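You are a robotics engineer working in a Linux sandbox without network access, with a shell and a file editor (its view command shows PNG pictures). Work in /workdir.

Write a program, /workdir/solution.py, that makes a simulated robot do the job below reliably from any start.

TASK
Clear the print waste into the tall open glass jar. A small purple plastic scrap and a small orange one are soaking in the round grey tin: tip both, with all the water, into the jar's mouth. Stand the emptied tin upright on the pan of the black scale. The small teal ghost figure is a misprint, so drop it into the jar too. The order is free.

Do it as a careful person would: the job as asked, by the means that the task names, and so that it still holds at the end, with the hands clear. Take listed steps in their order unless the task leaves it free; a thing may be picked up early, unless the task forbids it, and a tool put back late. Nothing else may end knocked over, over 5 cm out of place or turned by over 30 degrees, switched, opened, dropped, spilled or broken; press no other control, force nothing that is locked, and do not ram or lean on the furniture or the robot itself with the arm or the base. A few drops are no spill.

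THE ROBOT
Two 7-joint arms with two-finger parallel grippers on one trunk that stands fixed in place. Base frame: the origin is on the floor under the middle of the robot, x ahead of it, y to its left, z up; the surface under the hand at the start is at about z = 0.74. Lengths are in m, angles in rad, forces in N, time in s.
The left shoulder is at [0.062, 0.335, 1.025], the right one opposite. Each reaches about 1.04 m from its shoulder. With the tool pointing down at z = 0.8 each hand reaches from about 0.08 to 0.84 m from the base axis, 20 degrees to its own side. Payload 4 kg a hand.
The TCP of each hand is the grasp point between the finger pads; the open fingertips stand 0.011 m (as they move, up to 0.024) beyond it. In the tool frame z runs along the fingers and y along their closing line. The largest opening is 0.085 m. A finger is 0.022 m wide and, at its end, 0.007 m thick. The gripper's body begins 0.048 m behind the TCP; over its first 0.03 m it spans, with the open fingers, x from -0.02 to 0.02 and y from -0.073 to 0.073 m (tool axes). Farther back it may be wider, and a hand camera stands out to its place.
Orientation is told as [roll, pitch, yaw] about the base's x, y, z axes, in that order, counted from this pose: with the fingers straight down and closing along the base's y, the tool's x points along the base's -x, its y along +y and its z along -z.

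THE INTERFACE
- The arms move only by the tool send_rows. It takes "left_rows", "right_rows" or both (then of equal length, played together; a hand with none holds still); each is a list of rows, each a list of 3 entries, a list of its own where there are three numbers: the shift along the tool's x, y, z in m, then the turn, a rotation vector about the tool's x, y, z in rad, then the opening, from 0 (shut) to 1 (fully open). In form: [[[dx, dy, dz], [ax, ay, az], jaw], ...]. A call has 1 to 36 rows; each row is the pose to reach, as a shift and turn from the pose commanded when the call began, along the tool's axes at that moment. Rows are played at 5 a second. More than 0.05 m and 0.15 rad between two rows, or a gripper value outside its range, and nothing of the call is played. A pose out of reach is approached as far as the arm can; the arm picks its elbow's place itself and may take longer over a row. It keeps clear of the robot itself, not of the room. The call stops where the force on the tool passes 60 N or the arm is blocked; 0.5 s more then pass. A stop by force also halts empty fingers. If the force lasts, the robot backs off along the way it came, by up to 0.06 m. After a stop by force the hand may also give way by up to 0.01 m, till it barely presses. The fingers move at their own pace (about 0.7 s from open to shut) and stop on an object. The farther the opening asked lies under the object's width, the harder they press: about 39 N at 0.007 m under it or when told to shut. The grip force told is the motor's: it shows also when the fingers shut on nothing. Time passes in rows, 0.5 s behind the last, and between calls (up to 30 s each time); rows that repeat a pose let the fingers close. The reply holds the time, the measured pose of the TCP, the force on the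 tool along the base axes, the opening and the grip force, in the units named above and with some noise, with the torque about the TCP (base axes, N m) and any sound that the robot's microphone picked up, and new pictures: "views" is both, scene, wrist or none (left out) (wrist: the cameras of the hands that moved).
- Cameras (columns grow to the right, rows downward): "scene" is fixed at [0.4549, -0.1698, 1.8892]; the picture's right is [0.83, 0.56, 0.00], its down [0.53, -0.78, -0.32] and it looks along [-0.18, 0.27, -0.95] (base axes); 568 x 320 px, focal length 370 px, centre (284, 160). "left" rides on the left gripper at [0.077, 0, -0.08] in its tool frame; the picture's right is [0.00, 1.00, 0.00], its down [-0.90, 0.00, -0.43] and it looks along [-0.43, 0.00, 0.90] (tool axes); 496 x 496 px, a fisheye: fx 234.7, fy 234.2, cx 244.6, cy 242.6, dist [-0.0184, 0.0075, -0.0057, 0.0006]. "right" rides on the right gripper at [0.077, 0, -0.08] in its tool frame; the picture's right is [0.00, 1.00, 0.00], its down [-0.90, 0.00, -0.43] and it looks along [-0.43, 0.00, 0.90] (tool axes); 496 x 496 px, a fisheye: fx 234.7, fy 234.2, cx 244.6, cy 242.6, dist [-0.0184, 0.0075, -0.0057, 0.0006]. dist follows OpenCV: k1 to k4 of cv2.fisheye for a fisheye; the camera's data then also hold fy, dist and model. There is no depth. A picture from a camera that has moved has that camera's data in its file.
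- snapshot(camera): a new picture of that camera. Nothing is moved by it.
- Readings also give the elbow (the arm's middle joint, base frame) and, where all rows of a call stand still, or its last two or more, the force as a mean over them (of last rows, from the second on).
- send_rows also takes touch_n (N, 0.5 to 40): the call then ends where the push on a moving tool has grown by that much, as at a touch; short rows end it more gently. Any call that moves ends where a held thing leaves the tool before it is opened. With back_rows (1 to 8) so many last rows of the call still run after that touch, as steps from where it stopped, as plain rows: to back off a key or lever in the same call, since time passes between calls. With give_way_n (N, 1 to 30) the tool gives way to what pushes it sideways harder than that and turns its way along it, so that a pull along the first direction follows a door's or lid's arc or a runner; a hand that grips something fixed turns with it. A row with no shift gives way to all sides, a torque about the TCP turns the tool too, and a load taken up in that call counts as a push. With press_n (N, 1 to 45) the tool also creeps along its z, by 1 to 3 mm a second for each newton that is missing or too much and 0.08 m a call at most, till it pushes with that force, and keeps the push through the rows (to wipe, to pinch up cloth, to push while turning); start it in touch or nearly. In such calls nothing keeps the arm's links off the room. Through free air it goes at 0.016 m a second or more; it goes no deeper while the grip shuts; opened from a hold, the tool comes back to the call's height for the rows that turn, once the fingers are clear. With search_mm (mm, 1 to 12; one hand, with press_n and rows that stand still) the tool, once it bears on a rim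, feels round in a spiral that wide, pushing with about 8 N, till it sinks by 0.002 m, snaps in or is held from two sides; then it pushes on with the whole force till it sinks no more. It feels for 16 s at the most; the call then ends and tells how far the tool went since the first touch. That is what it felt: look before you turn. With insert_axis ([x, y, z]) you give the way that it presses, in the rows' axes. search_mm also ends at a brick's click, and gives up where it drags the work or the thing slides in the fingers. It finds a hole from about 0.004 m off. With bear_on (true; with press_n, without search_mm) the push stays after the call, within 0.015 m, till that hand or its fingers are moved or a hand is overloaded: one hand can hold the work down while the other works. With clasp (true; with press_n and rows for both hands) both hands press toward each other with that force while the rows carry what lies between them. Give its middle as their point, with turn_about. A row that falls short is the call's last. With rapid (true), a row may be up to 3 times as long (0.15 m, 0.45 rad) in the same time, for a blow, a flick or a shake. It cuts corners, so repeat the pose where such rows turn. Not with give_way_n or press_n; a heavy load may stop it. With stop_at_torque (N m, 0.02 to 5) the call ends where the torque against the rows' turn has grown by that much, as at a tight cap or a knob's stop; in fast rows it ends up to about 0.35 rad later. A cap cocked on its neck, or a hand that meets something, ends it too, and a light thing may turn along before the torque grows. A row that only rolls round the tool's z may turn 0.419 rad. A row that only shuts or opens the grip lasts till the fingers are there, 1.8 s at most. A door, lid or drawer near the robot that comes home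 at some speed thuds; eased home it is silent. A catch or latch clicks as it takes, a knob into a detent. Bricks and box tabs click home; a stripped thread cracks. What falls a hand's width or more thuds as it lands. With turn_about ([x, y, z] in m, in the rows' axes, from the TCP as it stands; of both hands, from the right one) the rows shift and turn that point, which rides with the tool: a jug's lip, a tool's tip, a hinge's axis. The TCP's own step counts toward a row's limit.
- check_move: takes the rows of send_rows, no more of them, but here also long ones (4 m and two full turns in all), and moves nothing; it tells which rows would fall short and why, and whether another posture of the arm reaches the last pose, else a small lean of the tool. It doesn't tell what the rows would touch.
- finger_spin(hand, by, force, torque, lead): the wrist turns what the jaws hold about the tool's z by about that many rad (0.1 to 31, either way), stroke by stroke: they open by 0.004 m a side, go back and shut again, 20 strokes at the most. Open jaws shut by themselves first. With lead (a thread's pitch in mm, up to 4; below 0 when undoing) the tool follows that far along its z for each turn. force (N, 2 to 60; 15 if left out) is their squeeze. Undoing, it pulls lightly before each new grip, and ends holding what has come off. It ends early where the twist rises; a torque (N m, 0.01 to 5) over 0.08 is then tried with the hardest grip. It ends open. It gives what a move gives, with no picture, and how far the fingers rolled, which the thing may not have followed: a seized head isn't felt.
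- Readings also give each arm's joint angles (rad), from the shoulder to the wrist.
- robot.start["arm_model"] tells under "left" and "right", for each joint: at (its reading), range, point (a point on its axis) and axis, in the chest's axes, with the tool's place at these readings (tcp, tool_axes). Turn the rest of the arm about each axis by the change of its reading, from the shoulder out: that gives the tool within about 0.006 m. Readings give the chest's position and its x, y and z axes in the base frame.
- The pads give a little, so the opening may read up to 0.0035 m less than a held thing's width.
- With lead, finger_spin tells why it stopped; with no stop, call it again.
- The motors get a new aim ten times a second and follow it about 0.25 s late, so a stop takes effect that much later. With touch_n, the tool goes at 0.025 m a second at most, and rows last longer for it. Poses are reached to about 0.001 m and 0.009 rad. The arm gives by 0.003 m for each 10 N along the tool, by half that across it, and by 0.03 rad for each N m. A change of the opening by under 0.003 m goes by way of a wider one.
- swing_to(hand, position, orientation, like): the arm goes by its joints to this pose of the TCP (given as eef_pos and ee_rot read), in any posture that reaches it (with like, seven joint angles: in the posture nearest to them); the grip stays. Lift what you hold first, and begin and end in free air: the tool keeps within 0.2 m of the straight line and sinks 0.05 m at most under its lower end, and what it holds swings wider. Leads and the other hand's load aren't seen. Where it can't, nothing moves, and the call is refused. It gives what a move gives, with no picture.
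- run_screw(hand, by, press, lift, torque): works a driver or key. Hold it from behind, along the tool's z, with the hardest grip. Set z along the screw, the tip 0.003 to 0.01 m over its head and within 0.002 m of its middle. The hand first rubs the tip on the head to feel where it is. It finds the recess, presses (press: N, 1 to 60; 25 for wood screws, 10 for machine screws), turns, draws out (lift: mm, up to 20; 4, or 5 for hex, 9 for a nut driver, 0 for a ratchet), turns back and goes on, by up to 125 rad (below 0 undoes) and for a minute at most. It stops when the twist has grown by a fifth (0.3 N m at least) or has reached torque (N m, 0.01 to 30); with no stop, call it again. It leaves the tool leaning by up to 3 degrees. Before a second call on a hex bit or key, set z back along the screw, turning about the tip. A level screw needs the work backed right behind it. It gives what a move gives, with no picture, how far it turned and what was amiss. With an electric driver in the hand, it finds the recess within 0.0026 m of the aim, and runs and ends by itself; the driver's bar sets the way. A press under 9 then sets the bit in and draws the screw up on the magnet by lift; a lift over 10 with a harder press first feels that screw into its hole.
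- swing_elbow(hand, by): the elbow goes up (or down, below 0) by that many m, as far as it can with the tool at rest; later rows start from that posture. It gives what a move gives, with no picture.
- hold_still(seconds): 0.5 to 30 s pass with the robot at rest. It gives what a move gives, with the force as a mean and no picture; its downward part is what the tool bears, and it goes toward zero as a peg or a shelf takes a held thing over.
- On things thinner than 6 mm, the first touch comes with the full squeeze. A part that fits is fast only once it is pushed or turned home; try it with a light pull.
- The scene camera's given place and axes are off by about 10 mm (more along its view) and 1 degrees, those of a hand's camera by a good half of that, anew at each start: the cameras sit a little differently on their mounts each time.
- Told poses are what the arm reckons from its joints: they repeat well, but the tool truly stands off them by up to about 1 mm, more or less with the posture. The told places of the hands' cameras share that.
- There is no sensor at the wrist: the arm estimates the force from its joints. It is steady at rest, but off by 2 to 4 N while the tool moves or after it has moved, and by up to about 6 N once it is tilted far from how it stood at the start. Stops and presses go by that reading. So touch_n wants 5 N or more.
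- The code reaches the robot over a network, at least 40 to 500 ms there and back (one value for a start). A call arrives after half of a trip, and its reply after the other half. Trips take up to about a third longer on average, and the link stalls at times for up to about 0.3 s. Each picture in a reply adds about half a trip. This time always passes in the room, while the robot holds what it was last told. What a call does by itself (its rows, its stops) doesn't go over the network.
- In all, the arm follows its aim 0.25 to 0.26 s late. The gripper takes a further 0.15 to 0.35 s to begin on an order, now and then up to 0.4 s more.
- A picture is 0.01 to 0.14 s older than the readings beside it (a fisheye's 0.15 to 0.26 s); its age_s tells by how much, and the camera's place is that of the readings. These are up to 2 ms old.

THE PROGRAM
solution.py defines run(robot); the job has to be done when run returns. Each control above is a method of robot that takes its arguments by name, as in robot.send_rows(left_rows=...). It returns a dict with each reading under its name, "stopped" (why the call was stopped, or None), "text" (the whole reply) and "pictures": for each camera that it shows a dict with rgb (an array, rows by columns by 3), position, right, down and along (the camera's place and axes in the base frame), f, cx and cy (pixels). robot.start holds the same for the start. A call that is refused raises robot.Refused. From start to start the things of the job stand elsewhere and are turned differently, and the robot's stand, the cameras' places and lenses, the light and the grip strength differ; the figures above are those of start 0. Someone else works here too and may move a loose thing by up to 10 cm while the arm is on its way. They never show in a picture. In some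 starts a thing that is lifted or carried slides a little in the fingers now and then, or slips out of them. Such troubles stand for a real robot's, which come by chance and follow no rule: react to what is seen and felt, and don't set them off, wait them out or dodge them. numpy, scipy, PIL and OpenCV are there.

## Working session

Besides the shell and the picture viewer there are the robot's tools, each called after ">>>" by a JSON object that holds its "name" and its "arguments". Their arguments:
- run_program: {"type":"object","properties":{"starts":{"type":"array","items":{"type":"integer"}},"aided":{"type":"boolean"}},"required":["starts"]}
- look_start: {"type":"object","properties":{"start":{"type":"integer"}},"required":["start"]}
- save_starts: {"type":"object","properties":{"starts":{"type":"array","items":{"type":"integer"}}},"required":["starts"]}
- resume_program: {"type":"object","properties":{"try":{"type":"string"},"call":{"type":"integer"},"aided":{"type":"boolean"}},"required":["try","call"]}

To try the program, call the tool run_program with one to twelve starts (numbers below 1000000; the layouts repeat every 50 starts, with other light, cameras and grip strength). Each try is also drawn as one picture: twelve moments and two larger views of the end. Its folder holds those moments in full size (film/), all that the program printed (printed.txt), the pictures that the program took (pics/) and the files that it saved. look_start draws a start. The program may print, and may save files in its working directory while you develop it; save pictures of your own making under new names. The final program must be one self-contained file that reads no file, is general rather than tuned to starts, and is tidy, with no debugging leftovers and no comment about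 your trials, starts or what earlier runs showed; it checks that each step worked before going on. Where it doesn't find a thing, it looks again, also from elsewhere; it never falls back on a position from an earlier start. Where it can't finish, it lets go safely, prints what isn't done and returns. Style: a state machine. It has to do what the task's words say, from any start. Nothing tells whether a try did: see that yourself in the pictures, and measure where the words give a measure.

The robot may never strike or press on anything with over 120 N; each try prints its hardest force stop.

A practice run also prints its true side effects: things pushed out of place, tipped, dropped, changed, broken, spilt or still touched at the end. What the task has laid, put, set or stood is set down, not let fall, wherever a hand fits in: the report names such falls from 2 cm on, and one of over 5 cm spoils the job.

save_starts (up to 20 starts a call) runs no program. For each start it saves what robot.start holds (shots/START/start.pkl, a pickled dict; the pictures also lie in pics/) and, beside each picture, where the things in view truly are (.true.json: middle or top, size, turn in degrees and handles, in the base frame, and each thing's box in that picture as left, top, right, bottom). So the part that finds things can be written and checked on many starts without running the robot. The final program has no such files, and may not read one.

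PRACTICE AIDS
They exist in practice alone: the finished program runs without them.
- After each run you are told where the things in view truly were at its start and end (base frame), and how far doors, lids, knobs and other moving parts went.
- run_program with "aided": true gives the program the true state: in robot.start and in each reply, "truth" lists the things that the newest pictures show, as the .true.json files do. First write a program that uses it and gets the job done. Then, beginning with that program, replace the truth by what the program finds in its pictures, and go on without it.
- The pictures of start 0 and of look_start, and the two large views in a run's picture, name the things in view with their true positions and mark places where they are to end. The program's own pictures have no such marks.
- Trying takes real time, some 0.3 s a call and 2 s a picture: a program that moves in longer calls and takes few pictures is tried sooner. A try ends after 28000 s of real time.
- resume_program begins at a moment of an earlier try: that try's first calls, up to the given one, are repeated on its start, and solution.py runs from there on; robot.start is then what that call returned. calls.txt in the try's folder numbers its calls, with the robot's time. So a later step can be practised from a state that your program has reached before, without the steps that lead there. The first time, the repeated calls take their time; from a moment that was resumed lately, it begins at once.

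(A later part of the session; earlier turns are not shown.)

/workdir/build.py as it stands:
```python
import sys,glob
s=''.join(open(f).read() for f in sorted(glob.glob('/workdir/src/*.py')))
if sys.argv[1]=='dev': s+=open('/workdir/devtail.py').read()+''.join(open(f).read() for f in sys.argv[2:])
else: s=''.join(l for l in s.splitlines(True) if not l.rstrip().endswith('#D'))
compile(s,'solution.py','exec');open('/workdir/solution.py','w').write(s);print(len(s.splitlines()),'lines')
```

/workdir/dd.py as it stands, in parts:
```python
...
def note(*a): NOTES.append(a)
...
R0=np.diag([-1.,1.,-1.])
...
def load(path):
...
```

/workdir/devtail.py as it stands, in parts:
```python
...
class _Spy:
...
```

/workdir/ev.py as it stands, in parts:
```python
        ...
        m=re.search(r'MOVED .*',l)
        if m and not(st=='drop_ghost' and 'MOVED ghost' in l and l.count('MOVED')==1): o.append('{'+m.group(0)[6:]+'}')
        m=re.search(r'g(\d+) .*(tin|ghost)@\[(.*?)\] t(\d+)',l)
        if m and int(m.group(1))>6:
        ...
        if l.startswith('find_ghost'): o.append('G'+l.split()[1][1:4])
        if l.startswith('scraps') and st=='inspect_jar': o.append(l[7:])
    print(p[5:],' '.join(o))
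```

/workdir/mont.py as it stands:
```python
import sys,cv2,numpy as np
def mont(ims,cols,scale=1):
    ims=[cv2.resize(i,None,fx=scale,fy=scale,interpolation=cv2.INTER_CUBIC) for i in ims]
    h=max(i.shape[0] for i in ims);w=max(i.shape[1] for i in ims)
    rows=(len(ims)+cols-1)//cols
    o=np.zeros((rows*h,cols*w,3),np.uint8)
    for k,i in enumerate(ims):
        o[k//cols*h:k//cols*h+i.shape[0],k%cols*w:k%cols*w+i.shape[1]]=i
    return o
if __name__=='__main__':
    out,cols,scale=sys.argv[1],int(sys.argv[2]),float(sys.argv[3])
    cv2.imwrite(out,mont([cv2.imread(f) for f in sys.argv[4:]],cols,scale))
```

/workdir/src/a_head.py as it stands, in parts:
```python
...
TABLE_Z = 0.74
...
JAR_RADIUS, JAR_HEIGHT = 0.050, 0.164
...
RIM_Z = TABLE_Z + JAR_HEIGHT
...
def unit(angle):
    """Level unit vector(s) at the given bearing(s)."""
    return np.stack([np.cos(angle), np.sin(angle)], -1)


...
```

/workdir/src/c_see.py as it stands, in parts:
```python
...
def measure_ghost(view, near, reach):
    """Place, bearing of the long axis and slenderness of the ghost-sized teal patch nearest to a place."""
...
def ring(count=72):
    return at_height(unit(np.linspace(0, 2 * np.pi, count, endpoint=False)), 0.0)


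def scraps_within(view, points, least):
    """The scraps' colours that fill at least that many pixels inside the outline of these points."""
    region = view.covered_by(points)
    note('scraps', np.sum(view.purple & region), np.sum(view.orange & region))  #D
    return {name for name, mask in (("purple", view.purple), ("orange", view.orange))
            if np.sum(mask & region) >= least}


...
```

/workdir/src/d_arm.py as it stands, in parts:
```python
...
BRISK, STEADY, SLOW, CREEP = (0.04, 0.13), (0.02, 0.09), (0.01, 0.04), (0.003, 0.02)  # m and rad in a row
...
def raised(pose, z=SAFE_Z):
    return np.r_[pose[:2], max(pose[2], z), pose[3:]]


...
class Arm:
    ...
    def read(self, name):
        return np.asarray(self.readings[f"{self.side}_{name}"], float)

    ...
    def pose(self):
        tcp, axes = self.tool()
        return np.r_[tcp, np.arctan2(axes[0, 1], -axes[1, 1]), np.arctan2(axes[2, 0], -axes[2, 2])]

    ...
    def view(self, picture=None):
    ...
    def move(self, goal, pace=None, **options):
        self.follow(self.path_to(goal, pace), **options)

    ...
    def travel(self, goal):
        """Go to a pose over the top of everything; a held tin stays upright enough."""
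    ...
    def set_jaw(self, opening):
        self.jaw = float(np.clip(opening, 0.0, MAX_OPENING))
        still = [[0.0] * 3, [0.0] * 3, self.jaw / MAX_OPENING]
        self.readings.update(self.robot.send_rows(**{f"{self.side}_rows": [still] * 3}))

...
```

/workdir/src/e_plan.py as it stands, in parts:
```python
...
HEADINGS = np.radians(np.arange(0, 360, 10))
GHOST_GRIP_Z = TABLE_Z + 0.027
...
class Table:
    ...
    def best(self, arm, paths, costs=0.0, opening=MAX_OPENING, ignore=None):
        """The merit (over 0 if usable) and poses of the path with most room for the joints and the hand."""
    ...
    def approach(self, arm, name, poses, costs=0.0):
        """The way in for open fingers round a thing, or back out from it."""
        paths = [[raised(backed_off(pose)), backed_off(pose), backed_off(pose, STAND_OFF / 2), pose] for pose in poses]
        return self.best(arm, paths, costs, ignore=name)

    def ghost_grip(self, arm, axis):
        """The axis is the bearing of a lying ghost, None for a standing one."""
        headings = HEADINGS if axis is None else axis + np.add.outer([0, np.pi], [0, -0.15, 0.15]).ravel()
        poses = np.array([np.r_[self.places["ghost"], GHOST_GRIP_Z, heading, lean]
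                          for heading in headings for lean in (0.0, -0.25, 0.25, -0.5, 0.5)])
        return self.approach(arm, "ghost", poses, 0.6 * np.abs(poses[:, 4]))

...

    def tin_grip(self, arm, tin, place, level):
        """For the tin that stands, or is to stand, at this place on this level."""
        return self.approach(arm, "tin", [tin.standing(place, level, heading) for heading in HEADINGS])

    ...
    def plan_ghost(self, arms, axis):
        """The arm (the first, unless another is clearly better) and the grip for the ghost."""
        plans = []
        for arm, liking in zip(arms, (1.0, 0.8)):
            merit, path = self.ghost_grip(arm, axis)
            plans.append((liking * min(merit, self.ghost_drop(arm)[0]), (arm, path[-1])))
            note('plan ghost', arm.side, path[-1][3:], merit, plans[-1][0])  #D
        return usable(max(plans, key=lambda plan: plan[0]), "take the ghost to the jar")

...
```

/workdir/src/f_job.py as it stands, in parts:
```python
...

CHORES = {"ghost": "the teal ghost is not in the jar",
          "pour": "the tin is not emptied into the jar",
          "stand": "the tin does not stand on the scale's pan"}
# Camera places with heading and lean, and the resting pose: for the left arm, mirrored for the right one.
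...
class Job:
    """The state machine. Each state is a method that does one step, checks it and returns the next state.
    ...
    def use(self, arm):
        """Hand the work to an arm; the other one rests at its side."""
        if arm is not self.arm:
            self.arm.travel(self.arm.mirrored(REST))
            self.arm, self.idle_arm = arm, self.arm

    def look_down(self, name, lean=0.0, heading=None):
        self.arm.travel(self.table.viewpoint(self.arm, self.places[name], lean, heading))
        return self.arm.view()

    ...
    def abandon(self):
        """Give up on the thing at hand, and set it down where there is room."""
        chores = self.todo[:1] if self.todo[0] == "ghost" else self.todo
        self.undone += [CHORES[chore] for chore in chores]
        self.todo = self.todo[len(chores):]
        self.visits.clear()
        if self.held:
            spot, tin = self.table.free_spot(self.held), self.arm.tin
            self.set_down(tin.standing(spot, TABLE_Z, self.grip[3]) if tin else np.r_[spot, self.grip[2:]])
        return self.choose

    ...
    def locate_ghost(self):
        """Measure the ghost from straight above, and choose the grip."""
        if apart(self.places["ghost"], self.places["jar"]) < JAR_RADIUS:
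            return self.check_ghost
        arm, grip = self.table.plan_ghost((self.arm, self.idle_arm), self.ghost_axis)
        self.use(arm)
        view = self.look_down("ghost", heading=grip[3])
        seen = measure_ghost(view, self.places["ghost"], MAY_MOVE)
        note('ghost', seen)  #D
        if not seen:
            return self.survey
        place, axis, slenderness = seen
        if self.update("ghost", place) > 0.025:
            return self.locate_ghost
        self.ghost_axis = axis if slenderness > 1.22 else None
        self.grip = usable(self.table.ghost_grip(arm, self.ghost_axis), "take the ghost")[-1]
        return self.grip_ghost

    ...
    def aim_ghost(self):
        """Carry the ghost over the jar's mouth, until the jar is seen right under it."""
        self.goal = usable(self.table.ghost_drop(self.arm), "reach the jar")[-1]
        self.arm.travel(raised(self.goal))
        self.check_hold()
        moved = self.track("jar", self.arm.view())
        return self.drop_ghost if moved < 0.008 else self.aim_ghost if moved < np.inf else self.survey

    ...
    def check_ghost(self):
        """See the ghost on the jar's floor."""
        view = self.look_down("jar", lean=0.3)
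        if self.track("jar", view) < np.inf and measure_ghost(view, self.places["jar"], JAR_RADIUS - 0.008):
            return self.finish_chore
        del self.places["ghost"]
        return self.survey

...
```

View /workdir/v/a.png

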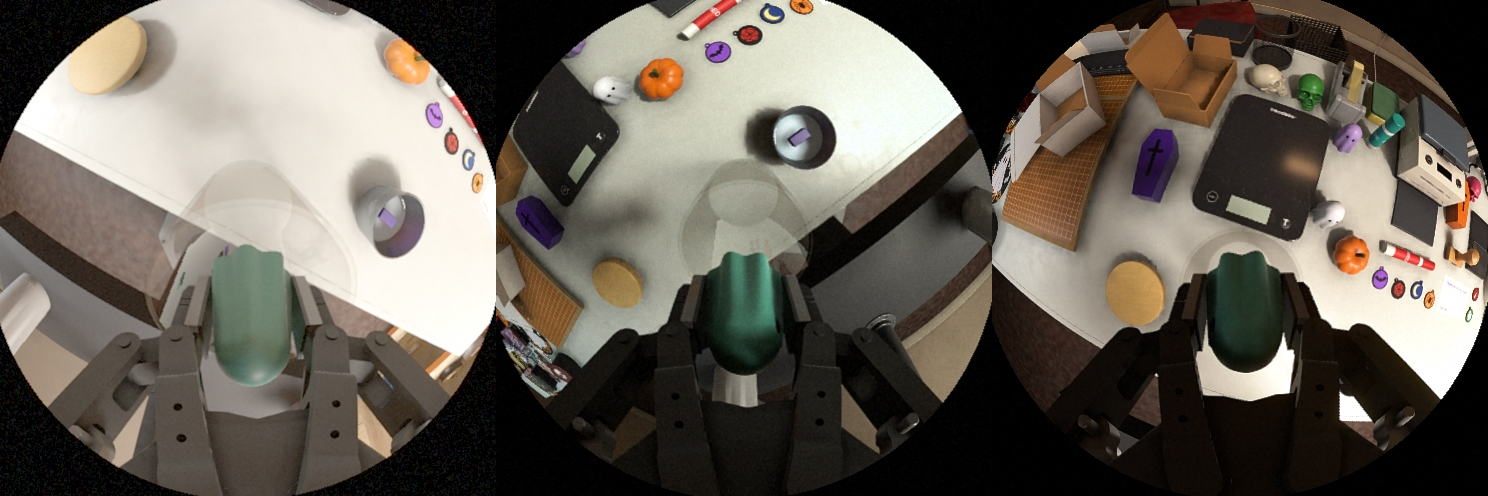

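```bash
cd /workdir && cat > t9.py <<'E'
from dd import *
np.set_printoptions(precision=0,suppress=True,linewidth=200)
for p in sorted(glob.glob('runs/00[678]*')):
    D=pickle.load(open(p+'/data.pkl','rb'))
    P=[d for d in D if d['tag'].startswith(('pour','aim_tin','tover'))]
    if not P: continue
    d=P[0];s=d.get('side','right');R=Rotation.from_euler('xyz',d['r'][s+'_ee_rot']).as_matrix()@R0;h=np.arctan2(R[0,1],-R[1,1])
    A=np.array([unit(h),unit(h+np.pi/2)]);j=np.array(d['truth']['jar']['centre'][:2])
    print(p[5:],' '.join(f"{A@(np.array(x['truth']['ghost']['centre'][:2])-j)*1000}t{x['truth']['ghost']['tilt']}" for x in P+D[-1:]),'scraps',[A@(np.array(q[:2])-j)*1000 for q in D[-1]['truth']['scraps']])
E
python3 t9.py | sed 's/array//g; s/  */ /g'
```

```text
006_start11 [7. 7.]t0 [7. 7.]t0 [10. 9.]t2 [-11. 5.]t95 [9. 1.]t99 [11. 2.]t100 scraps [([-20., -16.])]
006_start13 [-18. 10.]t0 [-18. 10.]t0 scraps [([-16., -30.]), ([-27., -12.])]
006_start15 [-13. 10.]t0 [-13. 10.]t0 [-13. 10.]t0 scraps [([-43., -10.]), ([-48., 12.])]
006_start2 [ 6. -22.]t0 [ 6. -22.]t0 [ 6. -22.]t0 scraps [([-37., -10.]), ([-46., 6.])]
006_start3 [ 3. 19.]t0 [ 3. 19.]t0 scraps [([-25., -13.]), ([-35., 4.])]
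006_start5 [18. 3.]t0 [18. 3.]t0 [-13. -1.]t19 [10. 2.]t118 [20. 16.]t3 [ 10. -14.]t0 scraps [([-23., -21.])]
006_start6 [ 1. -5.]t0 [ 1. -5.]t0 [-2. 5.]t148 [ -4. -19.]t107 [-4. -2.]t101 [-4. -2.]t101 scraps [([ 30., -20.]), ([-25., -17.])]
006_start9 [ 0. -12.]t0 [ 0. -12.]t0 [ 0. -12.]t0 [ -1. -12.]t0 [ -1. -12.]t0 [ -1. -12.]t0 scraps [([ 1., 22.])]
007_start0 [ 12. -10.]t0 [ 12. -10.]t0 [ 12. -15.]t0 [ 12. -15.]t0 [ 12. -15.]t0 scraps [([20., 17.])]
007_start8 [17. 5.]t0 [17. 5.]t0 [17. 6.]t0 [17. 6.]t0 [17. 6.]t0 scraps [([-7., 33.]), ([-13., -1.])]
008_start1 [-6. -1.]t99 [-9. -9.]t66 [-4. 9.]t72 [-3. 4.]t98 [-0. 13.]t99 scraps [([-10., -21.])]
008_start11 [-15. -9.]t100 [-18. -12.]t104 [-0. 10.]t87 [ 1. -10.]t44 [ 3. 18.]t0 scraps [([-168., 126.])]
008_start13 [-1. 13.]t96 [-8. -1.]t140 [-5. -3.]t104 [8. 3.]t58 [ 10. -23.]t0 scraps [([-37., 413.])]
008_start15 [ 5. -9.]t97 [-1. 10.]t100 [-11. 4.]t97 [-11. 4.]t97 [-11. 4.]t97 scraps [([28., 7.])]
008_start2 [-4. -5.]t97 [27. 11.]t45 [ 5. 19.]t100 [ 5. 19.]t100 [ 5. 19.]t100 scraps [([-24., 9.])]
008_start3 [-3. 7.]t0 [18. 3.]t113 [ 6. -18.]t100 [ 6. -18.]t100 [ 6. -18.]t100 scraps [([21., 24.])]
008_start30 [17. 0.]t0 [17. 0.]t0 [19. 2.]t0 [19. 2.]t0 [19. 2.]t0 scraps [([-9., 28.])]
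008_start31 [-12. 4.]t0 [-11. 4.]t0 [-12. 4.]t0 [-12. 4.]t0 [-12. 4.]t0 scraps [([18., -0.])]
008_start4 [ 5. -9.]t97 [17. 9.]t103 [-9. -1.]t98 [-12. -1.]t98 [-10. -1.]t97 scraps [([16., 26.])]
008_start5 [7. 4.]t0 [ 1. -10.]t127 [-21. 3.]t0 [-22. 3.]t0 [-22. 3.]t0 scraps [([19., -7.]), ([ 16., -30.])]
008_start50 [21. 2.]t0 [-4. 18.]t61 [-17. -4.]t99 [-11. 8.]t97 [ 2. -13.]t97 scraps [([ 38., -11.])]
008_start7 [-21. -7.]t0 [-21. -7.]t0 [-21. -7.]t0 [-21. -7.]t0 [-21. -7.]t0 scraps [([27., 13.])]
```

```bash
cd /workdir && python3 - <<'E'
p='src/e_plan.py';s=open(p).read()
a=s.index('    def ghost_grip');b=s.index('    def tin_grip')
s=s[:a]+'''    def ghost_grip(self, arm, lean, axis):
        """The axis is the bearing of a lying ghost, None for a standing one."""
        headings = HEADINGS if axis is None else axis + np.add.outer([0, np.pi], [0, -0.15, 0.15]).ravel()
        return self.approach(arm, "ghost", [np.r_[self.places["ghost"], GHOST_GRIP_Z, heading, lean] for heading in headings])

    def ghost_drop(self, arm, lean):
        poses = [np.r_[self.places["jar"], RIM_Z + 0.004 + 0.02 * abs(np.sin(lean)), heading, lean] for heading in HEADINGS]
        return self.best(arm, [[raised(pose), pose] for pose in poses], ignore="jar")

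'''+s[b:]
s=s.replace('''        for arm, liking in zip(arms, (1.0, 0.8)):
            merit, path = self.ghost_grip(arm, axis)
            plans.append((liking * min(merit, self.ghost_drop(arm)[0]), (arm, path[-1])))
''','''        for (arm, liking), lean in itertools.product(zip(arms, (1.0, 0.8)), (0.0, -0.25, 0.25, -0.5, 0.5)):
            merit, path = self.ghost_grip(arm, lean, axis)
            plans.append((liking * (1 - 0.6 * abs(lean)) * min(merit, self.ghost_drop(arm, lean)[0]), (arm, path[-1])))
''')
open(p,'w').write(s)
p='src/f_job.py';s=open(p).read()
s=s.replace('''CHORES = {"ghost": "the teal ghost is not in the jar",
          "pour": "the tin is not emptied into the jar",
          "stand": "the tin does not stand on the scale's pan"}''','''CHORES = {"pour": "the tin is not emptied into the jar",
          "stand": "the tin does not stand on the scale's pan",
          "ghost": "the teal ghost is not in the jar"}''')
s=s.replace('self.todo[:1] if self.todo[0] == "ghost" else self.todo','self.todo[:-1] or self.todo')
s=s.replace("self.table.ghost_grip(arm, self.ghost_axis)","self.table.ghost_grip(arm, grip[4], self.ghost_axis)")
s=s.replace("self.table.ghost_drop(self.arm)","self.table.ghost_drop(self.arm, self.grip[4])")
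s=s.replace('''        view = self.look_down("jar", lean=0.3)
''','''        view = self.look_down("jar", lean=0.3)
        for _ in range(4): self.robot.hold_still(seconds=5); scraps_within(self.arm.view(), np.r_[self.places["jar"], TABLE_Z + 0.03] + JAR_RADIUS * ring(), 1)  #D
''')
open(p,'w').write(s)
p='ev.py';s=open(p).read()
s=s.replace("""        if m and not(st=='drop_ghost' and 'MOVED ghost' in l and l.count('MOVED')==1): o.append('{'+m.group(0)[6:]+'}')
""","""        g=re.search(r'MOVED ghost \\[\\S+ \\S+ (\\S+)\\] t(\\d+)',l)
        if g and st in('drop_ghost','check_ghost','inspect_jar','pour','locate_pan','stand_tin') and l.count('MOVED')==1: o.append(f'~{float(g.group(1))*1000-740:.0f}t{g.group(2)}')
        elif m: o.append('{'+m.group(0)[6:]+'}')
""").replace("st=='inspect_jar'","st in('inspect_jar',)")
open(p,'w').write(s)
E
python3 build.py dev
```

```text
1157 lines
```

>>> {"name": "run_program", "arguments": {"starts": [6,9,10,12,14,16,17,18], "aided": true}}

```text
start 6: the program ran to its end; ended at 212 s after 86 calls; force stops 0; side effects: none; picture: runs/009_start6/film.png
truly, at the start (base frame, m): broken-off print support middle [0.38, 0.0, 0.759], turned -90.0 degrees; glass storage jar middle [0.366, 0.135, 0.822], turned -146.0 degrees; scrap tin middle [0.38, 0.0, 0.765], turned -90.0 degrees; postal scale pan top [0.668, 0.25, 0.758], turned -90.0 degrees; small ghost figurine middle [0.296, -0.102, 0.769], turned 6.0 degrees
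truly, at the end (base frame, m): broken-off print support middle [0.39, 0.148, 0.751], turned 144.0 degrees; glass storage jar middle [0.366, 0.135, 0.822], turned -146.0 degrees; scrap tin middle [0.667, 0.252, 0.783], turned 140.0 degrees; postal scale pan top [0.668, 0.25, 0.758], turned -90.0 degrees; small ghost figurine middle [0.355, 0.148, 0.761], turned -165.0 degrees; right dust flap of the large white mailer box middle [0.587, 0.573, 0.844], turned to 125.0 degrees (shut 0.0, open 200.0); tuck of the large white mailer box middle [0.528, 0.75, 0.806], turned to 86.0 degrees (shut 0.0, open 90.0); lid of the large white mailer box middle [0.573, 0.71, 0.817], turned to 192.4 degrees (shut 0.0, open 205.0); lid middle [0.39, 0.37, 0.753], turned -90.0 degrees; heart box lid middle [0.321, 0.881, 0.786], turned -90.0 degrees
truly, parts that move: right dust flap of the brown mailer box turns from 0 (shut) to 200 (open) degrees: 96 at the start, 96 to 96 on the way, 96 at the end; postal scale tare button slides from 0 (shut) to 2 (open) mm: -0 at the start, -0 to -0 on the way, -0 at the end; power key of the postal scale slides from 0 (shut) to 2 (open) mm: -0 at the start, -0 to -0 on the way, -0 at the end; tuck of the brown mailer box turns from 0 (shut) to 90 (open) degrees: 78 at the start, 78 to 78 on the way, 78 at the end; right dust flap of the large white mailer box turns from 0 (shut) to 200 (open) degrees: 125 at the start, 125 to 125 on the way, 125 at the end; tuck of the large white mailer box turns from 0 (shut) to 90 (open) degrees: 86 at the start, 86 to 86 on the way, 86 at the end; lid of the large white mailer box turns from 0 (shut) to 205 (open) degrees: 192.4 at the start, 192.4 to 192.4 on the way, 192.4 at the end; print key of the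 label printer slides from 0 (shut) to 2 (open) mm: -0 at the start, -0 to -0 on the way, -0 at the end
Done.

start 9: the program ran to its end; ended at 450 s after 165 calls; force stops 0; side effects: none; picture: runs/009_start9/film.png
truly, at the start (base frame, m): broken-off print support middle [0.43, 0.0, 0.759], turned -90.0 degrees; glass storage jar middle [0.403, 0.122, 0.822], turned 105.0 degrees; scrap tin middle [0.43, 0.0, 0.765], turned -90.0 degrees; postal scale pan top [0.718, 0.25, 0.758], turned -90.0 degrees; small ghost figurine middle [0.527, -0.066, 0.769], turned -48.0 degrees
truly, at the end (base frame, m): glass storage jar middle [0.403, 0.122, 0.822], turned 105.0 degrees; scrap tin middle [0.714, 0.257, 0.783], turned -159.0 degrees; postal scale pan top [0.718, 0.25, 0.758], turned -90.0 degrees; small ghost figurine middle [0.417, 0.128, 0.762], turned -32.0 degrees; right dust flap of the large white mailer box middle [0.637, 0.573, 0.844], turned to 125.0 degrees (shut 0.0, open 200.0); lid middle [0.44, 0.37, 0.753], turned -90.0 degrees
truly, parts that move: postal scale tare button slides from 0 (shut) to 2 (open) mm: -0 at the start, -0 to -0 on the way, -0 at the end; power key of the postal scale slides from 0 (shut) to 2 (open) mm: -0 at the start, -0 to -0 on the way, -0 at the end; right dust flap of the brown mailer box turns from 0 (shut) to 200 (open) degrees: 96 at the start, 96 to 96 on the way, 96 at the end; right dust flap of the large white mailer box turns from 0 (shut) to 200 (open) degrees: 125 at the start, 125 to 125 on the way, 125 at the end; print key of the label printer slides from 0 (shut) to 2 (open) mm: -0 at the start, -0 to -0 on the way, -0 at the end; key of the turntable slides from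 0 (shut) to 2 (open) mm: -0 at the start, -0 to -0 on the way, -0 at the end; tuck of the brown mailer box turns from 0 (shut) to 90 (open) degrees: 78 at the start, 78 to 78 on the way, 78 at the end; lid of the brown mailer box turns from 0 (shut) to 205 (open) degrees: 104 at the start, 104 to 104 on the way, 104 at the end
Done.

start 10: the program ran to its end; ended at 579 s after 311 calls; force stops 0; side effects: small ghost broken; picture: runs/009_start10/film.png
truly, at the start (base frame, m): broken-off print support middle [0.43, -0.1, 0.759], turned -90.0 degrees; glass storage jar middle [0.407, 0.07, 0.822], turned -12.0 degrees; scrap tin middle [0.43, -0.1, 0.765], turned -90.0 degrees; postal scale pan top [0.718, 0.15, 0.758], turned -90.0 degrees; small ghost figurine middle [0.433, -0.306, 0.769], turned -170.0 degrees; lid middle [0.44, 0.27, 0.753], turned -90.0 degrees
truly, at the end (base frame, m): glass storage jar middle [0.407, 0.07, 0.822], turned -12.0 degrees; scrap tin middle [0.715, 0.15, 0.783], turned 133.0 degrees; postal scale pan top [0.718, 0.15, 0.758], turned -90.0 degrees; small ghost figurine middle [7.296, -15.95, -59.971], turned -135.0 degrees; heart box lid middle [0.371, 0.781, 0.786], turned -90.0 degrees; heart box middle [0.371, 0.781, 0.761], turned -90.0 degrees; tuck of the large white mailer box middle [0.578, 0.65, 0.806], turned to 86.0 degrees (shut 0.0, open 90.0); lid of the large white mailer box middle [0.622, 0.61, 0.817], turned to 192.4 degrees (shut 0.0, open 205.0)
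truly, parts that move: right dust flap of the brown mailer box turns from 0 (shut) to 200 (open) degrees: 96 at the start, 96 to 96 on the way, 96 at the end; right dust flap of the large white mailer box turns from 0 (shut) to 200 (open) degrees: 125 at the start, 125 to 125 on the way, 125 at the end; tuck of the brown mailer box turns from 0 (shut) to 90 (open) degrees: 78 at the start, 78 to 78 on the way, 78 at the end; lid of the brown mailer box turns from 0 (shut) to 205 (open) degrees: 104 at the start, 104 to 104 on the way, 104 at the end; power key of the postal scale slides from 0 (shut) to 2 (open) mm: -0 at the start, -0 to -0 on the way, -0 at the end; postal scale tare button slides from 0 (shut) to 2 (open) mm: -0 at the start, -0 to -0 on the way, -0 at the end; tuck of the large white mailer box turns from 0 (shut) to 90 (open) degrees: 86 at the start, 86 to 86 on the way, 86 at the end; lid of the large white mailer box turns from 0 (shut) to 205 (open) degrees: 192.4 at the start, 192.4 to 192.4 on the way, 192.4 at the end
aim_ghost: the held thing slipped out of the fingers
grip_ghost: the fingers hold nothing
grip_ghost: the fingers hold nothing
grip_ghost: the fingers hold nothing
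grip_ghost: the fingers hold nothing
grip_ghost: the fingers hold nothing
grip_ghost: the fingers hold nothing
grip_ghost: the fingers hold nothing
Not done: the teal ghost is not in the jar

start 12: the program ran to its end; ended at 204 s after 97 calls; force stops 0; side effects: none; picture: runs/009_start12/film.png
truly, at the start (base frame, m): broken-off print support middle [0.48, -0.05, 0.759], turned -90.0 degrees; glass storage jar middle [0.412, 0.147, 0.822], turned 6.0 degrees; scrap tin middle [0.48, -0.05, 0.765], turned -90.0 degrees; postal scale pan top [0.768, 0.2, 0.758], turned -90.0 degrees; small ghost figurine middle [0.427, -0.158, 0.769], turned 38.0 degrees
truly, at the end (base frame, m): glass storage jar middle [0.412, 0.147, 0.822], turned 6.0 degrees; scrap tin middle [0.766, 0.2, 0.783], turned -11.0 degrees; postal scale pan top [0.768, 0.2, 0.758], turned -90.0 degrees; small ghost figurine middle [0.396, 0.132, 0.784], turned 71.0 degrees; heart box lid middle [0.421, 0.831, 0.786], turned -90.0 degrees
truly, parts that move: postal scale tare button slides from 0 (shut) to 2 (open) mm: -0 at the start, -0 to -0 on the way, -0 at the end; power key of the postal scale slides from 0 (shut) to 2 (open) mm: -0 at the start, -0 to -0 on the way, -0 at the end; right dust flap of the brown mailer box turns from 0 (shut) to 200 (open) degrees: 96 at the start, 96 to 96 on the way, 96 at the end; right dust flap of the large white mailer box turns from 0 (shut) to 200 (open) degrees: 125 at the start, 125 to 125 on the way, 125 at the end; tuck of the brown mailer box turns from 0 (shut) to 90 (open) degrees: 78 at the start, 78 to 78 on the way, 78 at the end; print key of the label printer slides from 0 (shut) to 2 (open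) mm: -0 at the start, -0 to -0 on the way, -0 at the end; power key of the label printer slides from 0 (shut) to 2 (open) mm: -0 at the start, -0 to -0 on the way, -0 at the end; lid of the brown mailer box turns from 0 (shut) to 205 (open) degrees: 104 at the start, 104 to 104 on the way, 104 at the end
Not done: the orange scrap is not seen in the jar; the purple scrap is not seen in the jar

start 14: the program ran to its end; ended at 205 s after 85 calls; force stops 0; side effects: none; picture: runs/009_start14/film.png
truly, at the start (base frame, m): broken-off print support middle [0.48, -0.1, 0.759], turned -90.0 degrees; glass storage jar middle [0.401, 0.137, 0.822], turned 115.0 degrees; scrap tin middle [0.48, -0.1, 0.765], turned -90.0 degrees; postal scale pan top [0.768, 0.15, 0.758], turned -90.0 degrees; small ghost figurine middle [0.42, -0.338, 0.769], turned -155.0 degrees
truly, at the end (base frame, m): glass storage jar middle [0.401, 0.137, 0.822], turned 115.0 degrees; scrap tin middle [0.767, 0.15, 0.783], turned -26.0 degrees; postal scale pan top [0.768, 0.15, 0.758], turned -90.0 degrees; small ghost figurine middle [0.395, 0.115, 0.762], turned -130.0 degrees; heart box lid middle [0.42, 0.781, 0.786], turned -90.0 degrees; heart box middle [0.42, 0.781, 0.761], turned -90.0 degrees
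truly, parts that move: right dust flap of the brown mailer box turns from 0 (shut) to 200 (open) degrees: 96 at the start, 96 to 96 on the way, 96 at the end; right dust flap of the large white mailer box turns from 0 (shut) to 200 (open) degrees: 125 at the start, 125 to 125 on the way, 125 at the end; tuck of the brown mailer box turns from 0 (shut) to 90 (open) degrees: 78 at the start, 78 to 78 on the way, 78 at the end; lid of the brown mailer box turns from 0 (shut) to 205 (open) degrees: 104 at the start, 104 to 104 on the way, 104 at the end; power key of the postal scale slides from 0 (shut) to 2 (open) mm: -0 at the start, -0 to -0 on the way, -0 at the end; postal scale tare button slides from 0 (shut) to 2 (open) mm: -0 at the start, -0 to -0 on the way, -0 at the end; print key of the label printer slides from 0 (shut) to 2 (open) mm: -0 at the start, -0 to -0 on the way, -0 at the end; key of the turntable slides from 0 (shut) to 2 (open) mm: -0 at the start, -0 to -0 on the way, -0 at the end
Done.

start 16: the program ran to its end; ended at 325 s after 116 calls; force stops 0; side effects: none; picture: runs/009_start16/film.png
truly, at the start (base frame, m): broken-off print support middle [0.43, -0.05, 0.759], turned -90.0 degrees; glass storage jar middle [0.428, 0.091, 0.822], turned 93.0 degrees; scrap tin middle [0.43, -0.05, 0.765], turned -90.0 degrees; postal scale pan top [0.718, 0.2, 0.758], turned -90.0 degrees; small ghost figurine middle [0.388, -0.222, 0.769], turned 43.0 degrees
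truly, at the end (base frame, m): glass storage jar middle [0.428, 0.091, 0.822], turned 93.0 degrees; scrap tin middle [0.715, 0.202, 0.783], turned 151.0 degrees; postal scale pan top [0.718, 0.2, 0.758], turned -90.0 degrees; small ghost figurine middle [0.432, 0.081, 0.779], turned 88.0 degrees; heart box lid middle [0.371, 0.831, 0.786], turned -90.0 degrees; tuck of the large white mailer box middle [0.578, 0.7, 0.806], turned to 86.0 degrees (shut 0.0, open 90.0); right dust flap of the large white mailer box middle [0.637, 0.523, 0.844], turned to 125.0 degrees (shut 0.0, open 200.0); lid of the large white mailer box middle [0.623, 0.66, 0.817], turned to 192.4 degrees (shut 0.0, open 205.0); heart box middle [0.371, 0.831, 0.761], turned -90.0 degrees
truly, parts that move: postal scale tare button slides from 0 (shut) to 2 (open) mm: -0 at the start, -0 to -0 on the way, -0 at the end; power key of the postal scale slides from 0 (shut) to 2 (open) mm: -0 at the start, -0 to -0 on the way, -0 at the end; right dust flap of the brown mailer box turns from 0 (shut) to 200 (open) degrees: 96 at the start, 96 to 96 on the way, 96 at the end; tuck of the brown mailer box turns from 0 (shut) to 90 (open) degrees: 78 at the start, 78 to 78 on the way, 78 at the end; lid of the brown mailer box turns from 0 (shut) to 205 (open) degrees: 104 at the start, 104 to 104 on the way, 104 at the end; right dust flap of the large white mailer box turns from 0 (shut) to 200 (open) degrees: 125 at the start, 125 to 125 on the way, 125 at the end; tuck of the large white mailer box turns from 0 (shut) to 90 (open) degrees: 86 at the start, 86 to 86 on the way, 86 at the end; print key of the label printer slides from 0 (shut) to 2 (open) mm: -0 at the start, -0 to -0 on the way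, -0 at the end
Done.

start 17: the program ran to its end; ended at 263 s after 108 calls; force stops 0; side effects: none; picture: runs/009_start17/film.png
truly, at the start (base frame, m): broken-off print support middle [0.48, -0.05, 0.759], turned -90.0 degrees; glass storage jar middle [0.496, 0.206, 0.822], turned 89.0 degrees; scrap tin middle [0.48, -0.05, 0.765], turned -90.0 degrees; postal scale pan top [0.768, 0.2, 0.758], turned -90.0 degrees; small ghost figurine middle [0.478, -0.232, 0.769], turned 180.0 degrees
truly, at the end (base frame, m): glass storage jar middle [0.496, 0.206, 0.822], turned 89.0 degrees; scrap tin middle [0.764, 0.202, 0.783], turned 0.0 degrees; postal scale pan top [0.768, 0.2, 0.758], turned -90.0 degrees; small ghost figurine middle [0.508, 0.182, 0.779], turned 77.0 degrees; heart box lid middle [0.42, 0.831, 0.786], turned -90.0 degrees
truly, parts that move: postal scale tare button slides from 0 (shut) to 2 (open) mm: -0 at the start, -0 to -0 on the way, -0 at the end; power key of the postal scale slides from 0 (shut) to 2 (open) mm: -0 at the start, -0 to -0 on the way, -0 at the end; right dust flap of the brown mailer box turns from 0 (shut) to 200 (open) degrees: 96 at the start, 96 to 96 on the way, 96 at the end; right dust flap of the large white mailer box turns from 0 (shut) to 200 (open) degrees: 125 at the start, 125 to 125 on the way, 125 at the end; tuck of the brown mailer box turns from 0 (shut) to 90 (open) degrees: 78 at the start, 78 to 78 on the way, 78 at the end; print key of the label printer slides from 0 (shut) to 2 (open) mm: -0 at the start, -0 to -0 on the way, -0 at the end; power key of the label printer slides from 0 (shut) to 2 (open) mm: -0 at the start, -0 to -0 on the way, -0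 at the end; lid of the brown mailer box turns from 0 (shut) to 205 (open) degrees: 104 at the start, 104 to 104 on the way, 104 at the end
Done.

start 18: the program ran to its end; ended at 319 s after 116 calls; force stops 0; side effects: none; picture: runs/009_start18/film.png
truly, at the start (base frame, m): broken-off print support middle [0.43, -0.05, 0.759], turned -90.0 degrees; glass storage jar middle [0.442, 0.184, 0.822], turned -11.0 degrees; scrap tin middle [0.43, -0.05, 0.765], turned -90.0 degrees; postal scale pan top [0.718, 0.2, 0.758], turned -90.0 degrees; small ghost figurine middle [0.335, -0.09, 0.769], turned -69.0 degrees
truly, at the end (base frame, m): glass storage jar middle [0.442, 0.184, 0.822], turned -11.0 degrees; broken-off print support middle [0.477, 0.185, 0.75], turned 102.0 degrees; scrap tin middle [0.717, 0.199, 0.783], turned 10.0 degrees; postal scale pan top [0.718, 0.2, 0.758], turned -90.0 degrees; small ghost figurine middle [0.447, 0.205, 0.762], turned -78.0 degrees; heart box lid middle [0.37, 0.831, 0.786], turned -90.0 degrees; tuck of the large white mailer box middle [0.578, 0.701, 0.806], turned to 86.0 degrees (shut 0.0, open 90.0); right dust flap of the large white mailer box middle [0.637, 0.523, 0.844], turned to 125.0 degrees (shut 0.0, open 200.0); lid of the large white mailer box middle [0.622, 0.66, 0.817], turned to 192.4 degrees (shut 0.0, open 205.0)
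truly, parts that move: power key of the postal scale slides from 0 (shut) to 2 (open) mm: -0 at the start, -0 to -0 on the way, -0 at the end; right dust flap of the brown mailer box turns from 0 (shut) to 200 (open) degrees: 96 at the start, 96 to 96 on the way, 96 at the end; tuck of the brown mailer box turns from 0 (shut) to 90 (open) degrees: 78 at the start, 78 to 78 on the way, 78 at the end; postal scale tare button slides from 0 (shut) to 2 (open) mm: -0 at the start, -0 to -0 on the way, -0 at the end; lid of the brown mailer box turns from 0 (shut) to 205 (open) degrees: 104 at the start, 104 to 104 on the way, 104 at the end; right dust flap of the large white mailer box turns from 0 (shut) to 200 (open) degrees: 125 at the start, 125 to 125 on the way, 125 at the end; tuck of the large white mailer box turns from 0 (shut) to 90 (open) degrees: 86 at the start, 86 to 86 on the way, 86 at the end; lid of the large white mailer box turns from 0 (shut) to 205 (open) degrees: 192.4 at the start, 192.4 to 192.4 on the way, 192.4 at the end
Done.
```

```bash
cd /workdir && python3 ev.py 009
```

```text
009_start6 >su G.95 pan67 j66 t35/22 >loti t54 >grti t45 t@[-9,-1,5]34N >aiti j67 >po >lopa pan72 >stti touch-3.0 >logh >grgh g78 g77 g@[-2,2,-1]12N >aigh j72 >drgh j71 ~21t97 >chgh j48 >inja 88 133
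009_start9 >su G.96 pan68 j65 t35/22 >loti t57 >grti t45 rim51 >loti t55 >grti t47 rim56 t@[-7,0,6]38N >aiti j69 >po >lopa t@[-4,0,5]37N pan69 >stti t@[0,1,0]36N touch-6.4 rim52 >logh >grgh g75 g77 g@[-2,0,-1]17N >aigh j73 >drgh j68 ~22t99 >chgh j38/23 >su G.98 pan63 j58 t22/19 >logh >chgh j38 >su G.97 pan68 j61 t20/20 >logh >chgh j28/18 >su G.94 pan64 j53 t23/18 >logh >chgh j40 >inja 134 112
009_start10 >su G.95 pan63 j65 t36/23 >loti t46 >grti t54 t@[-10,0,4]40N >aiti j73 >po rim60 rim55 >lopa pan72 >stti touch-0.9 >logh >grgh g73 g75 g@[-3,0,-2]7N >aigh !! 154s r send_ [0.451 -0.044 0.974 -0.074 -0.001] q[0.5 0.5 -0.2 1.5 0.1 1.2 -0.8] o0.0384 g1 stopped {ghost [7.296 -15.95 -59.971] t1} !!TROUBLE the held thing slipped out of the fingers >re >su G.75 pan64 j63 t24/20 >logh >grgh !!TROUBLE the fingers hold nothing >re >logh >grgh !!TROUBLE the fingers hold nothing >re >logh >grgh !!TROUBLE the fingers hold nothing >re >logh >grgh !!TROUBLE the fingers hold nothing >re >logh >grgh !!TROUBLE the fingers hold nothing >re >logh >grgh !!TROUBLE the fingers hold nothing >re >logh >grgh !!TROUBLE the fingers hold nothing >re >logh >grgh >logh >ab >inja 99 127
009_start12 >su G.96 pan59 j64 t35 >loti t62 >grti t34/25 t@[-10,-1,4]33N >aiti j75 >po >lopa pan62 >stti touch1.67 >logh >grgh g78 g75 g@[0,0,-1]10N >aigh j70 >drgh j67 ~44t0 >chgh j76 >inja 0 0 0 0 0 0 0 0
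009_start14 >su G.95 pan67 j64 t42 >loti t58 >grti t50 t@[-9,1,5]22N >aiti t@[-5,-1,1]19N j62 >po rim58 rim56 t@[-2,-1,0]18N >lopa pan68 >stti touch2.56 >logh >grgh g78 g78 g@[-1,-1,-1]11N >aigh j68/59 >drgh j63 ~22t97 >chgh j54 >inja 102 115
009_start16 >su G.96 pan65 j56 t33/23 >loti t50 >grti t57 t@[-10,0,3]30N >aiti j66 >po rim60 >lopa rim58 pan68 >stti touch-2.6 >logh >grgh {ghost [0.344 -0.193 0.769] t0} g76 >logh >grgh g78 g75 g@[-2,-1,-1]11N >aigh j60 >drgh j63 ~39t21 >chgh j17/16 >su G.93 pan60 j47/34 t22/19 >logh >chgh j63 >inja 74 52
009_start17 >su G.95 pan58 j63 t36 >loti t52 >grti t42 t@[-8,1,5]26N >aiti j63 >po >lopa pan61 >stti touch-2.2 >logh >grgh g68 g71 g@[-6,0,-3]8N >aigh j54 >drgh j58 ~39t27 >chgh j42/34 >su G.98 pan56 j60 t19/18 >logh >chgh j47 >inja 135 12
009_start18 >su G.97 pan68 j62 t36/23 >loti t53 >grti t48 t@[-7,0,5]42N >aiti j48/44 >po >lopa pan79 >stti touch-2.0 >logh >grgh {ghost [0.398 -0.074 0.769] t0} {ghost [0.412 -0.071 0.769] t0} g14/00 >logh >logh >grgh g76 g75 g@[-3,0,-2]7N >aigh j59/46 >drgh j66 ~22t98 >chgh j28/26 >su G.99 pan66 j52 t22/20 >logh >chgh j61 >inja 116 120
```

```bash
cd /workdir && grep -B7 -A3 'TROUBLE the held' runs/009_start10/log.txt | sed 's/  */ /g' | cut -c1-330; grep -B3 -A3 'TROUBLE the held' runs/008_start4/log.txt | sed 's/  */ /g' | cut -c1-330; cat > show.py <<'E'
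from dd import *
ims=[];cache={}
for a in sys.argv[2:]:
    r,s,tag,n=a.split(':');p=f'runs/{r}_start{s}'
    if p not in cache: cache[p]=load(p)
    d=[d for d in cache[p] if d['tag']==tag][int(n)]
    im=np.clip(255*(d['v'].rgb[...,::-1]/255)**0.8,0,255).astype(np.uint8).copy();cv2.putText(im,a,(5,485),0,0.6,(0,255,255),1);ims.append(im)
cv2.imwrite('v/a.png',mont(ims,4,float(sys.argv[1])))
E
python3 show.py 0.8 009:10:locate_ghost:1 009:12:aim_ghost:0 009:12:inspect_jar:1 009:16:check_ghost:0 009:9:grip_tin:1 009:9:stand_tin:0 009:12:grip_tin:0 009:18:aim_tin:0
```

```text
 141s r send_ [ 0.435 -0.308 0.767 -0.7 0. ] q[ 0.1 0.6 0. 2.1 -0. 0.4 -0.7] o0.0440 g0 ghost@[-3 0 -2] t0
 143s r send_ [ 0.435 -0.308 0.767 -0.7 0. ] q[ 0.1 0.6 0. 2.1 -0. 0.4 -0.7] o0.0420 g0 ghost@[-3 0 -2] t0
 144s r send_ [ 0.435 -0.308 0.767 -0.7 0. ] q[ 0.1 0.6 0. 2.1 -0. 0.4 -0.7] o0.0400 g0 ghost@[-2 0 -2] t0
 146s r send_ [ 0.435 -0.308 0.767 -0.7 0. ] q[ 0.1 0.6 0. 2.1 -0. 0.4 -0.7] o0.0396 g7 ghost@[-3 0 -2] t0
 150s r send_ [ 0.435 -0.308 0.974 -0.7 -0.002] q[ 0.1 0.2 0. 1.8 -0. 1.1 -0.7] o0.0396 g8 ghost@[-3 0 -2] t1
== aim_ghost
 154s r send_ [ 0.451 -0.044 0.974 -0.074 -0.001] q[ 0.5 0.5 -0.2 1.5 0.1 1.2 -0.8] o0.0384 g1 stopped in row 19 (right hand): the held thing left the tool; the commanded pose is now the measured one crash MOVED ghost [ 7.296 -15.95 -59.971] t1
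TROUBLE the held thing slipped out of the fingers
== recover
 155s r send_ [ 0.453 -0.046 0.974 -0.079 0. ] q[ 0.5 0.5 -0.2 1.5 0.1 1.2 -0.8] o0.0384 g0 
 157s r send_ [ 0.452 -0.046 0.974 -0.079 -0.002] q[ 0.5 0.5 -0.2 1.5 0.1 1.2 -0.8] o0.0848 g0 
 70s r send_ [ 0.438 -0.322 0.767 -1.578 -0.003] q[ 0.4 0.7 0.5 2.1 -0.7 0.5 -0.9] o0.0403 g5 ghost@[-2 -2 -2] t0
 71s r send_ [ 0.438 -0.322 0.767 -1.578 -0.003] q[ 0.4 0.7 0.5 2.1 -0.7 0.5 -0.9] o0.0403 g12 ghost@[-2 -2 -2] t0
 74s r send_ [ 0.439 -0.322 0.892 -1.578 -0.003] q[ 0.6 0.4 0.8 2. -0.4 0.9 -1.2] o0.0365 g0 stopped in row 9 (right hand): the held thing left the tool; the commanded pose is now the measured one MOVED ghost [ 0.447 -0.362 0.756] t98
TROUBLE the held thing slipped out of the fingers
== recover
 75s r send_ [ 0.439 -0.322 0.892 -1.578 -0.001] q[ 0.6 0.4 0.8 2. -0.4 0.9 -1.2] o0.0360 g0 
 77s r send_ [ 0.439 -0.322 0.892 -1.578 -0.001] q[ 0.6 0.4 0.8 2. -0.4 0.9 -1.2] o0.0852 g0 
```

View /workdir/v/a.png

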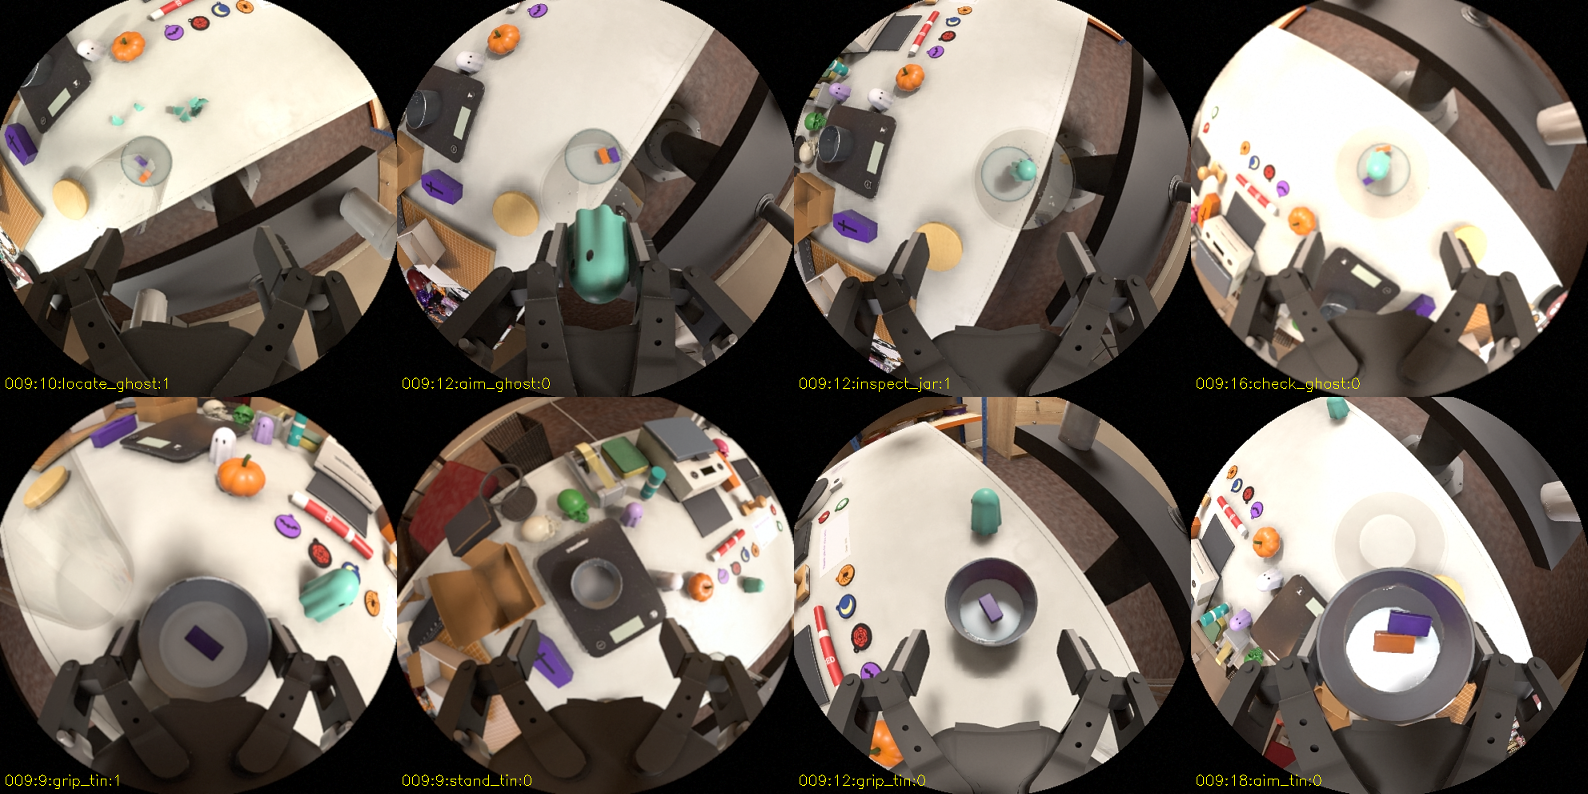

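```bash
cd /workdir && for f in runs/006*/log.txt; do grep -E '^gshut' $f | cut -c1-40 | head -1; done | tr '\n' '|'; cat > exp1.py <<'E'
def run(robot):
    spy=_Spy(robot);J=Job(spy);J.use(J.idle_arm);A=J.arm
    def grab(target):
        for k in range(2):
            g=np.array(_T['ghost']['centre']);A.travel(np.r_[g[0]-0.05,g[1],0.98,0,0]);spy.snapshot(camera='right')
        g=np.array(_T['ghost']['centre']);h=0
        if _T['ghost']['tilt']>30:
            m=measure_ghost(A.view(),g[:2],0.05);h=(m[1]+np.pi/2)%np.pi-np.pi/2
        A.travel(np.r_[g[:2],0.84,h,0]);spy.snapshot(camera='right');g=np.array(_T['ghost']['centre'])
        A.move(np.r_[g[:2],0.84,h,0]);A.move(np.r_[g[:2],0.767,h,0],SLOW)
        for o in np.r_[0.044,np.arange(0.039,0.028,-0.001),0]:
            A.set_jaw(o)
            if A.read('grasp_force')>target or A.readings.get('heard')=='crash': break
    A.travel(np.r_[0.45,-0.25,1.0,0,0]);spy.snapshot(camera='right')
    if robot.start['left_eef_pos'][0]==_S0: grab(60);return
    for H in (0.14,0.155,0.17,0.18,0.19,0.2,0.22):
        try:
            grab(20);A.move(raised(A.pose(),0.8));A.move(np.r_[0.45,-0.27,0.767+H,0,0]);note('DROP',H)
        except Trouble: pass
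        A.set_jaw(0.085);spy.snapshot(camera='right')
        if 'crash' in str(A.readings.get('heard')): return
E
python3 -c "
import pickle;print('_S0=',pickle.load(open('shots/8/start.pkl','rb'))['left_eef_pos'][0])" >> exp1.py; python3 build.py dev exp1.py
```

```text
gshut 23.3  crash  0.0122 38.2 [2.9, -0.|gshut 24.4    0.0395 24.0 [2.6, -0.9, 2.|gshut 29.2    0.0396 36.0 [0.9, 0.6, 0.0|gshut 25.6    0.0396 35.6 [0.5, 1.0, 0.8|gshut 24.7    0.04 37.8 [1.2, 0.9, 0.9, |gshut 22.3    0.0396 23.3 [0.4, 0.7, 0.5|gshut 21.8    0.0403 22.7 [0.4, 0.8, 0.8|gshut 29.1    0.0396 28.0 [0.3, 0.7, 0.6|gshut 25.4    0.04 34.0 [1.3, 0.7, 0.7, |gshut 23.2 stopped in row 2 (right hand)|gshut 27.0    0.0392 37.8 [1.0, 1.0, 0.8|1179 lines
```

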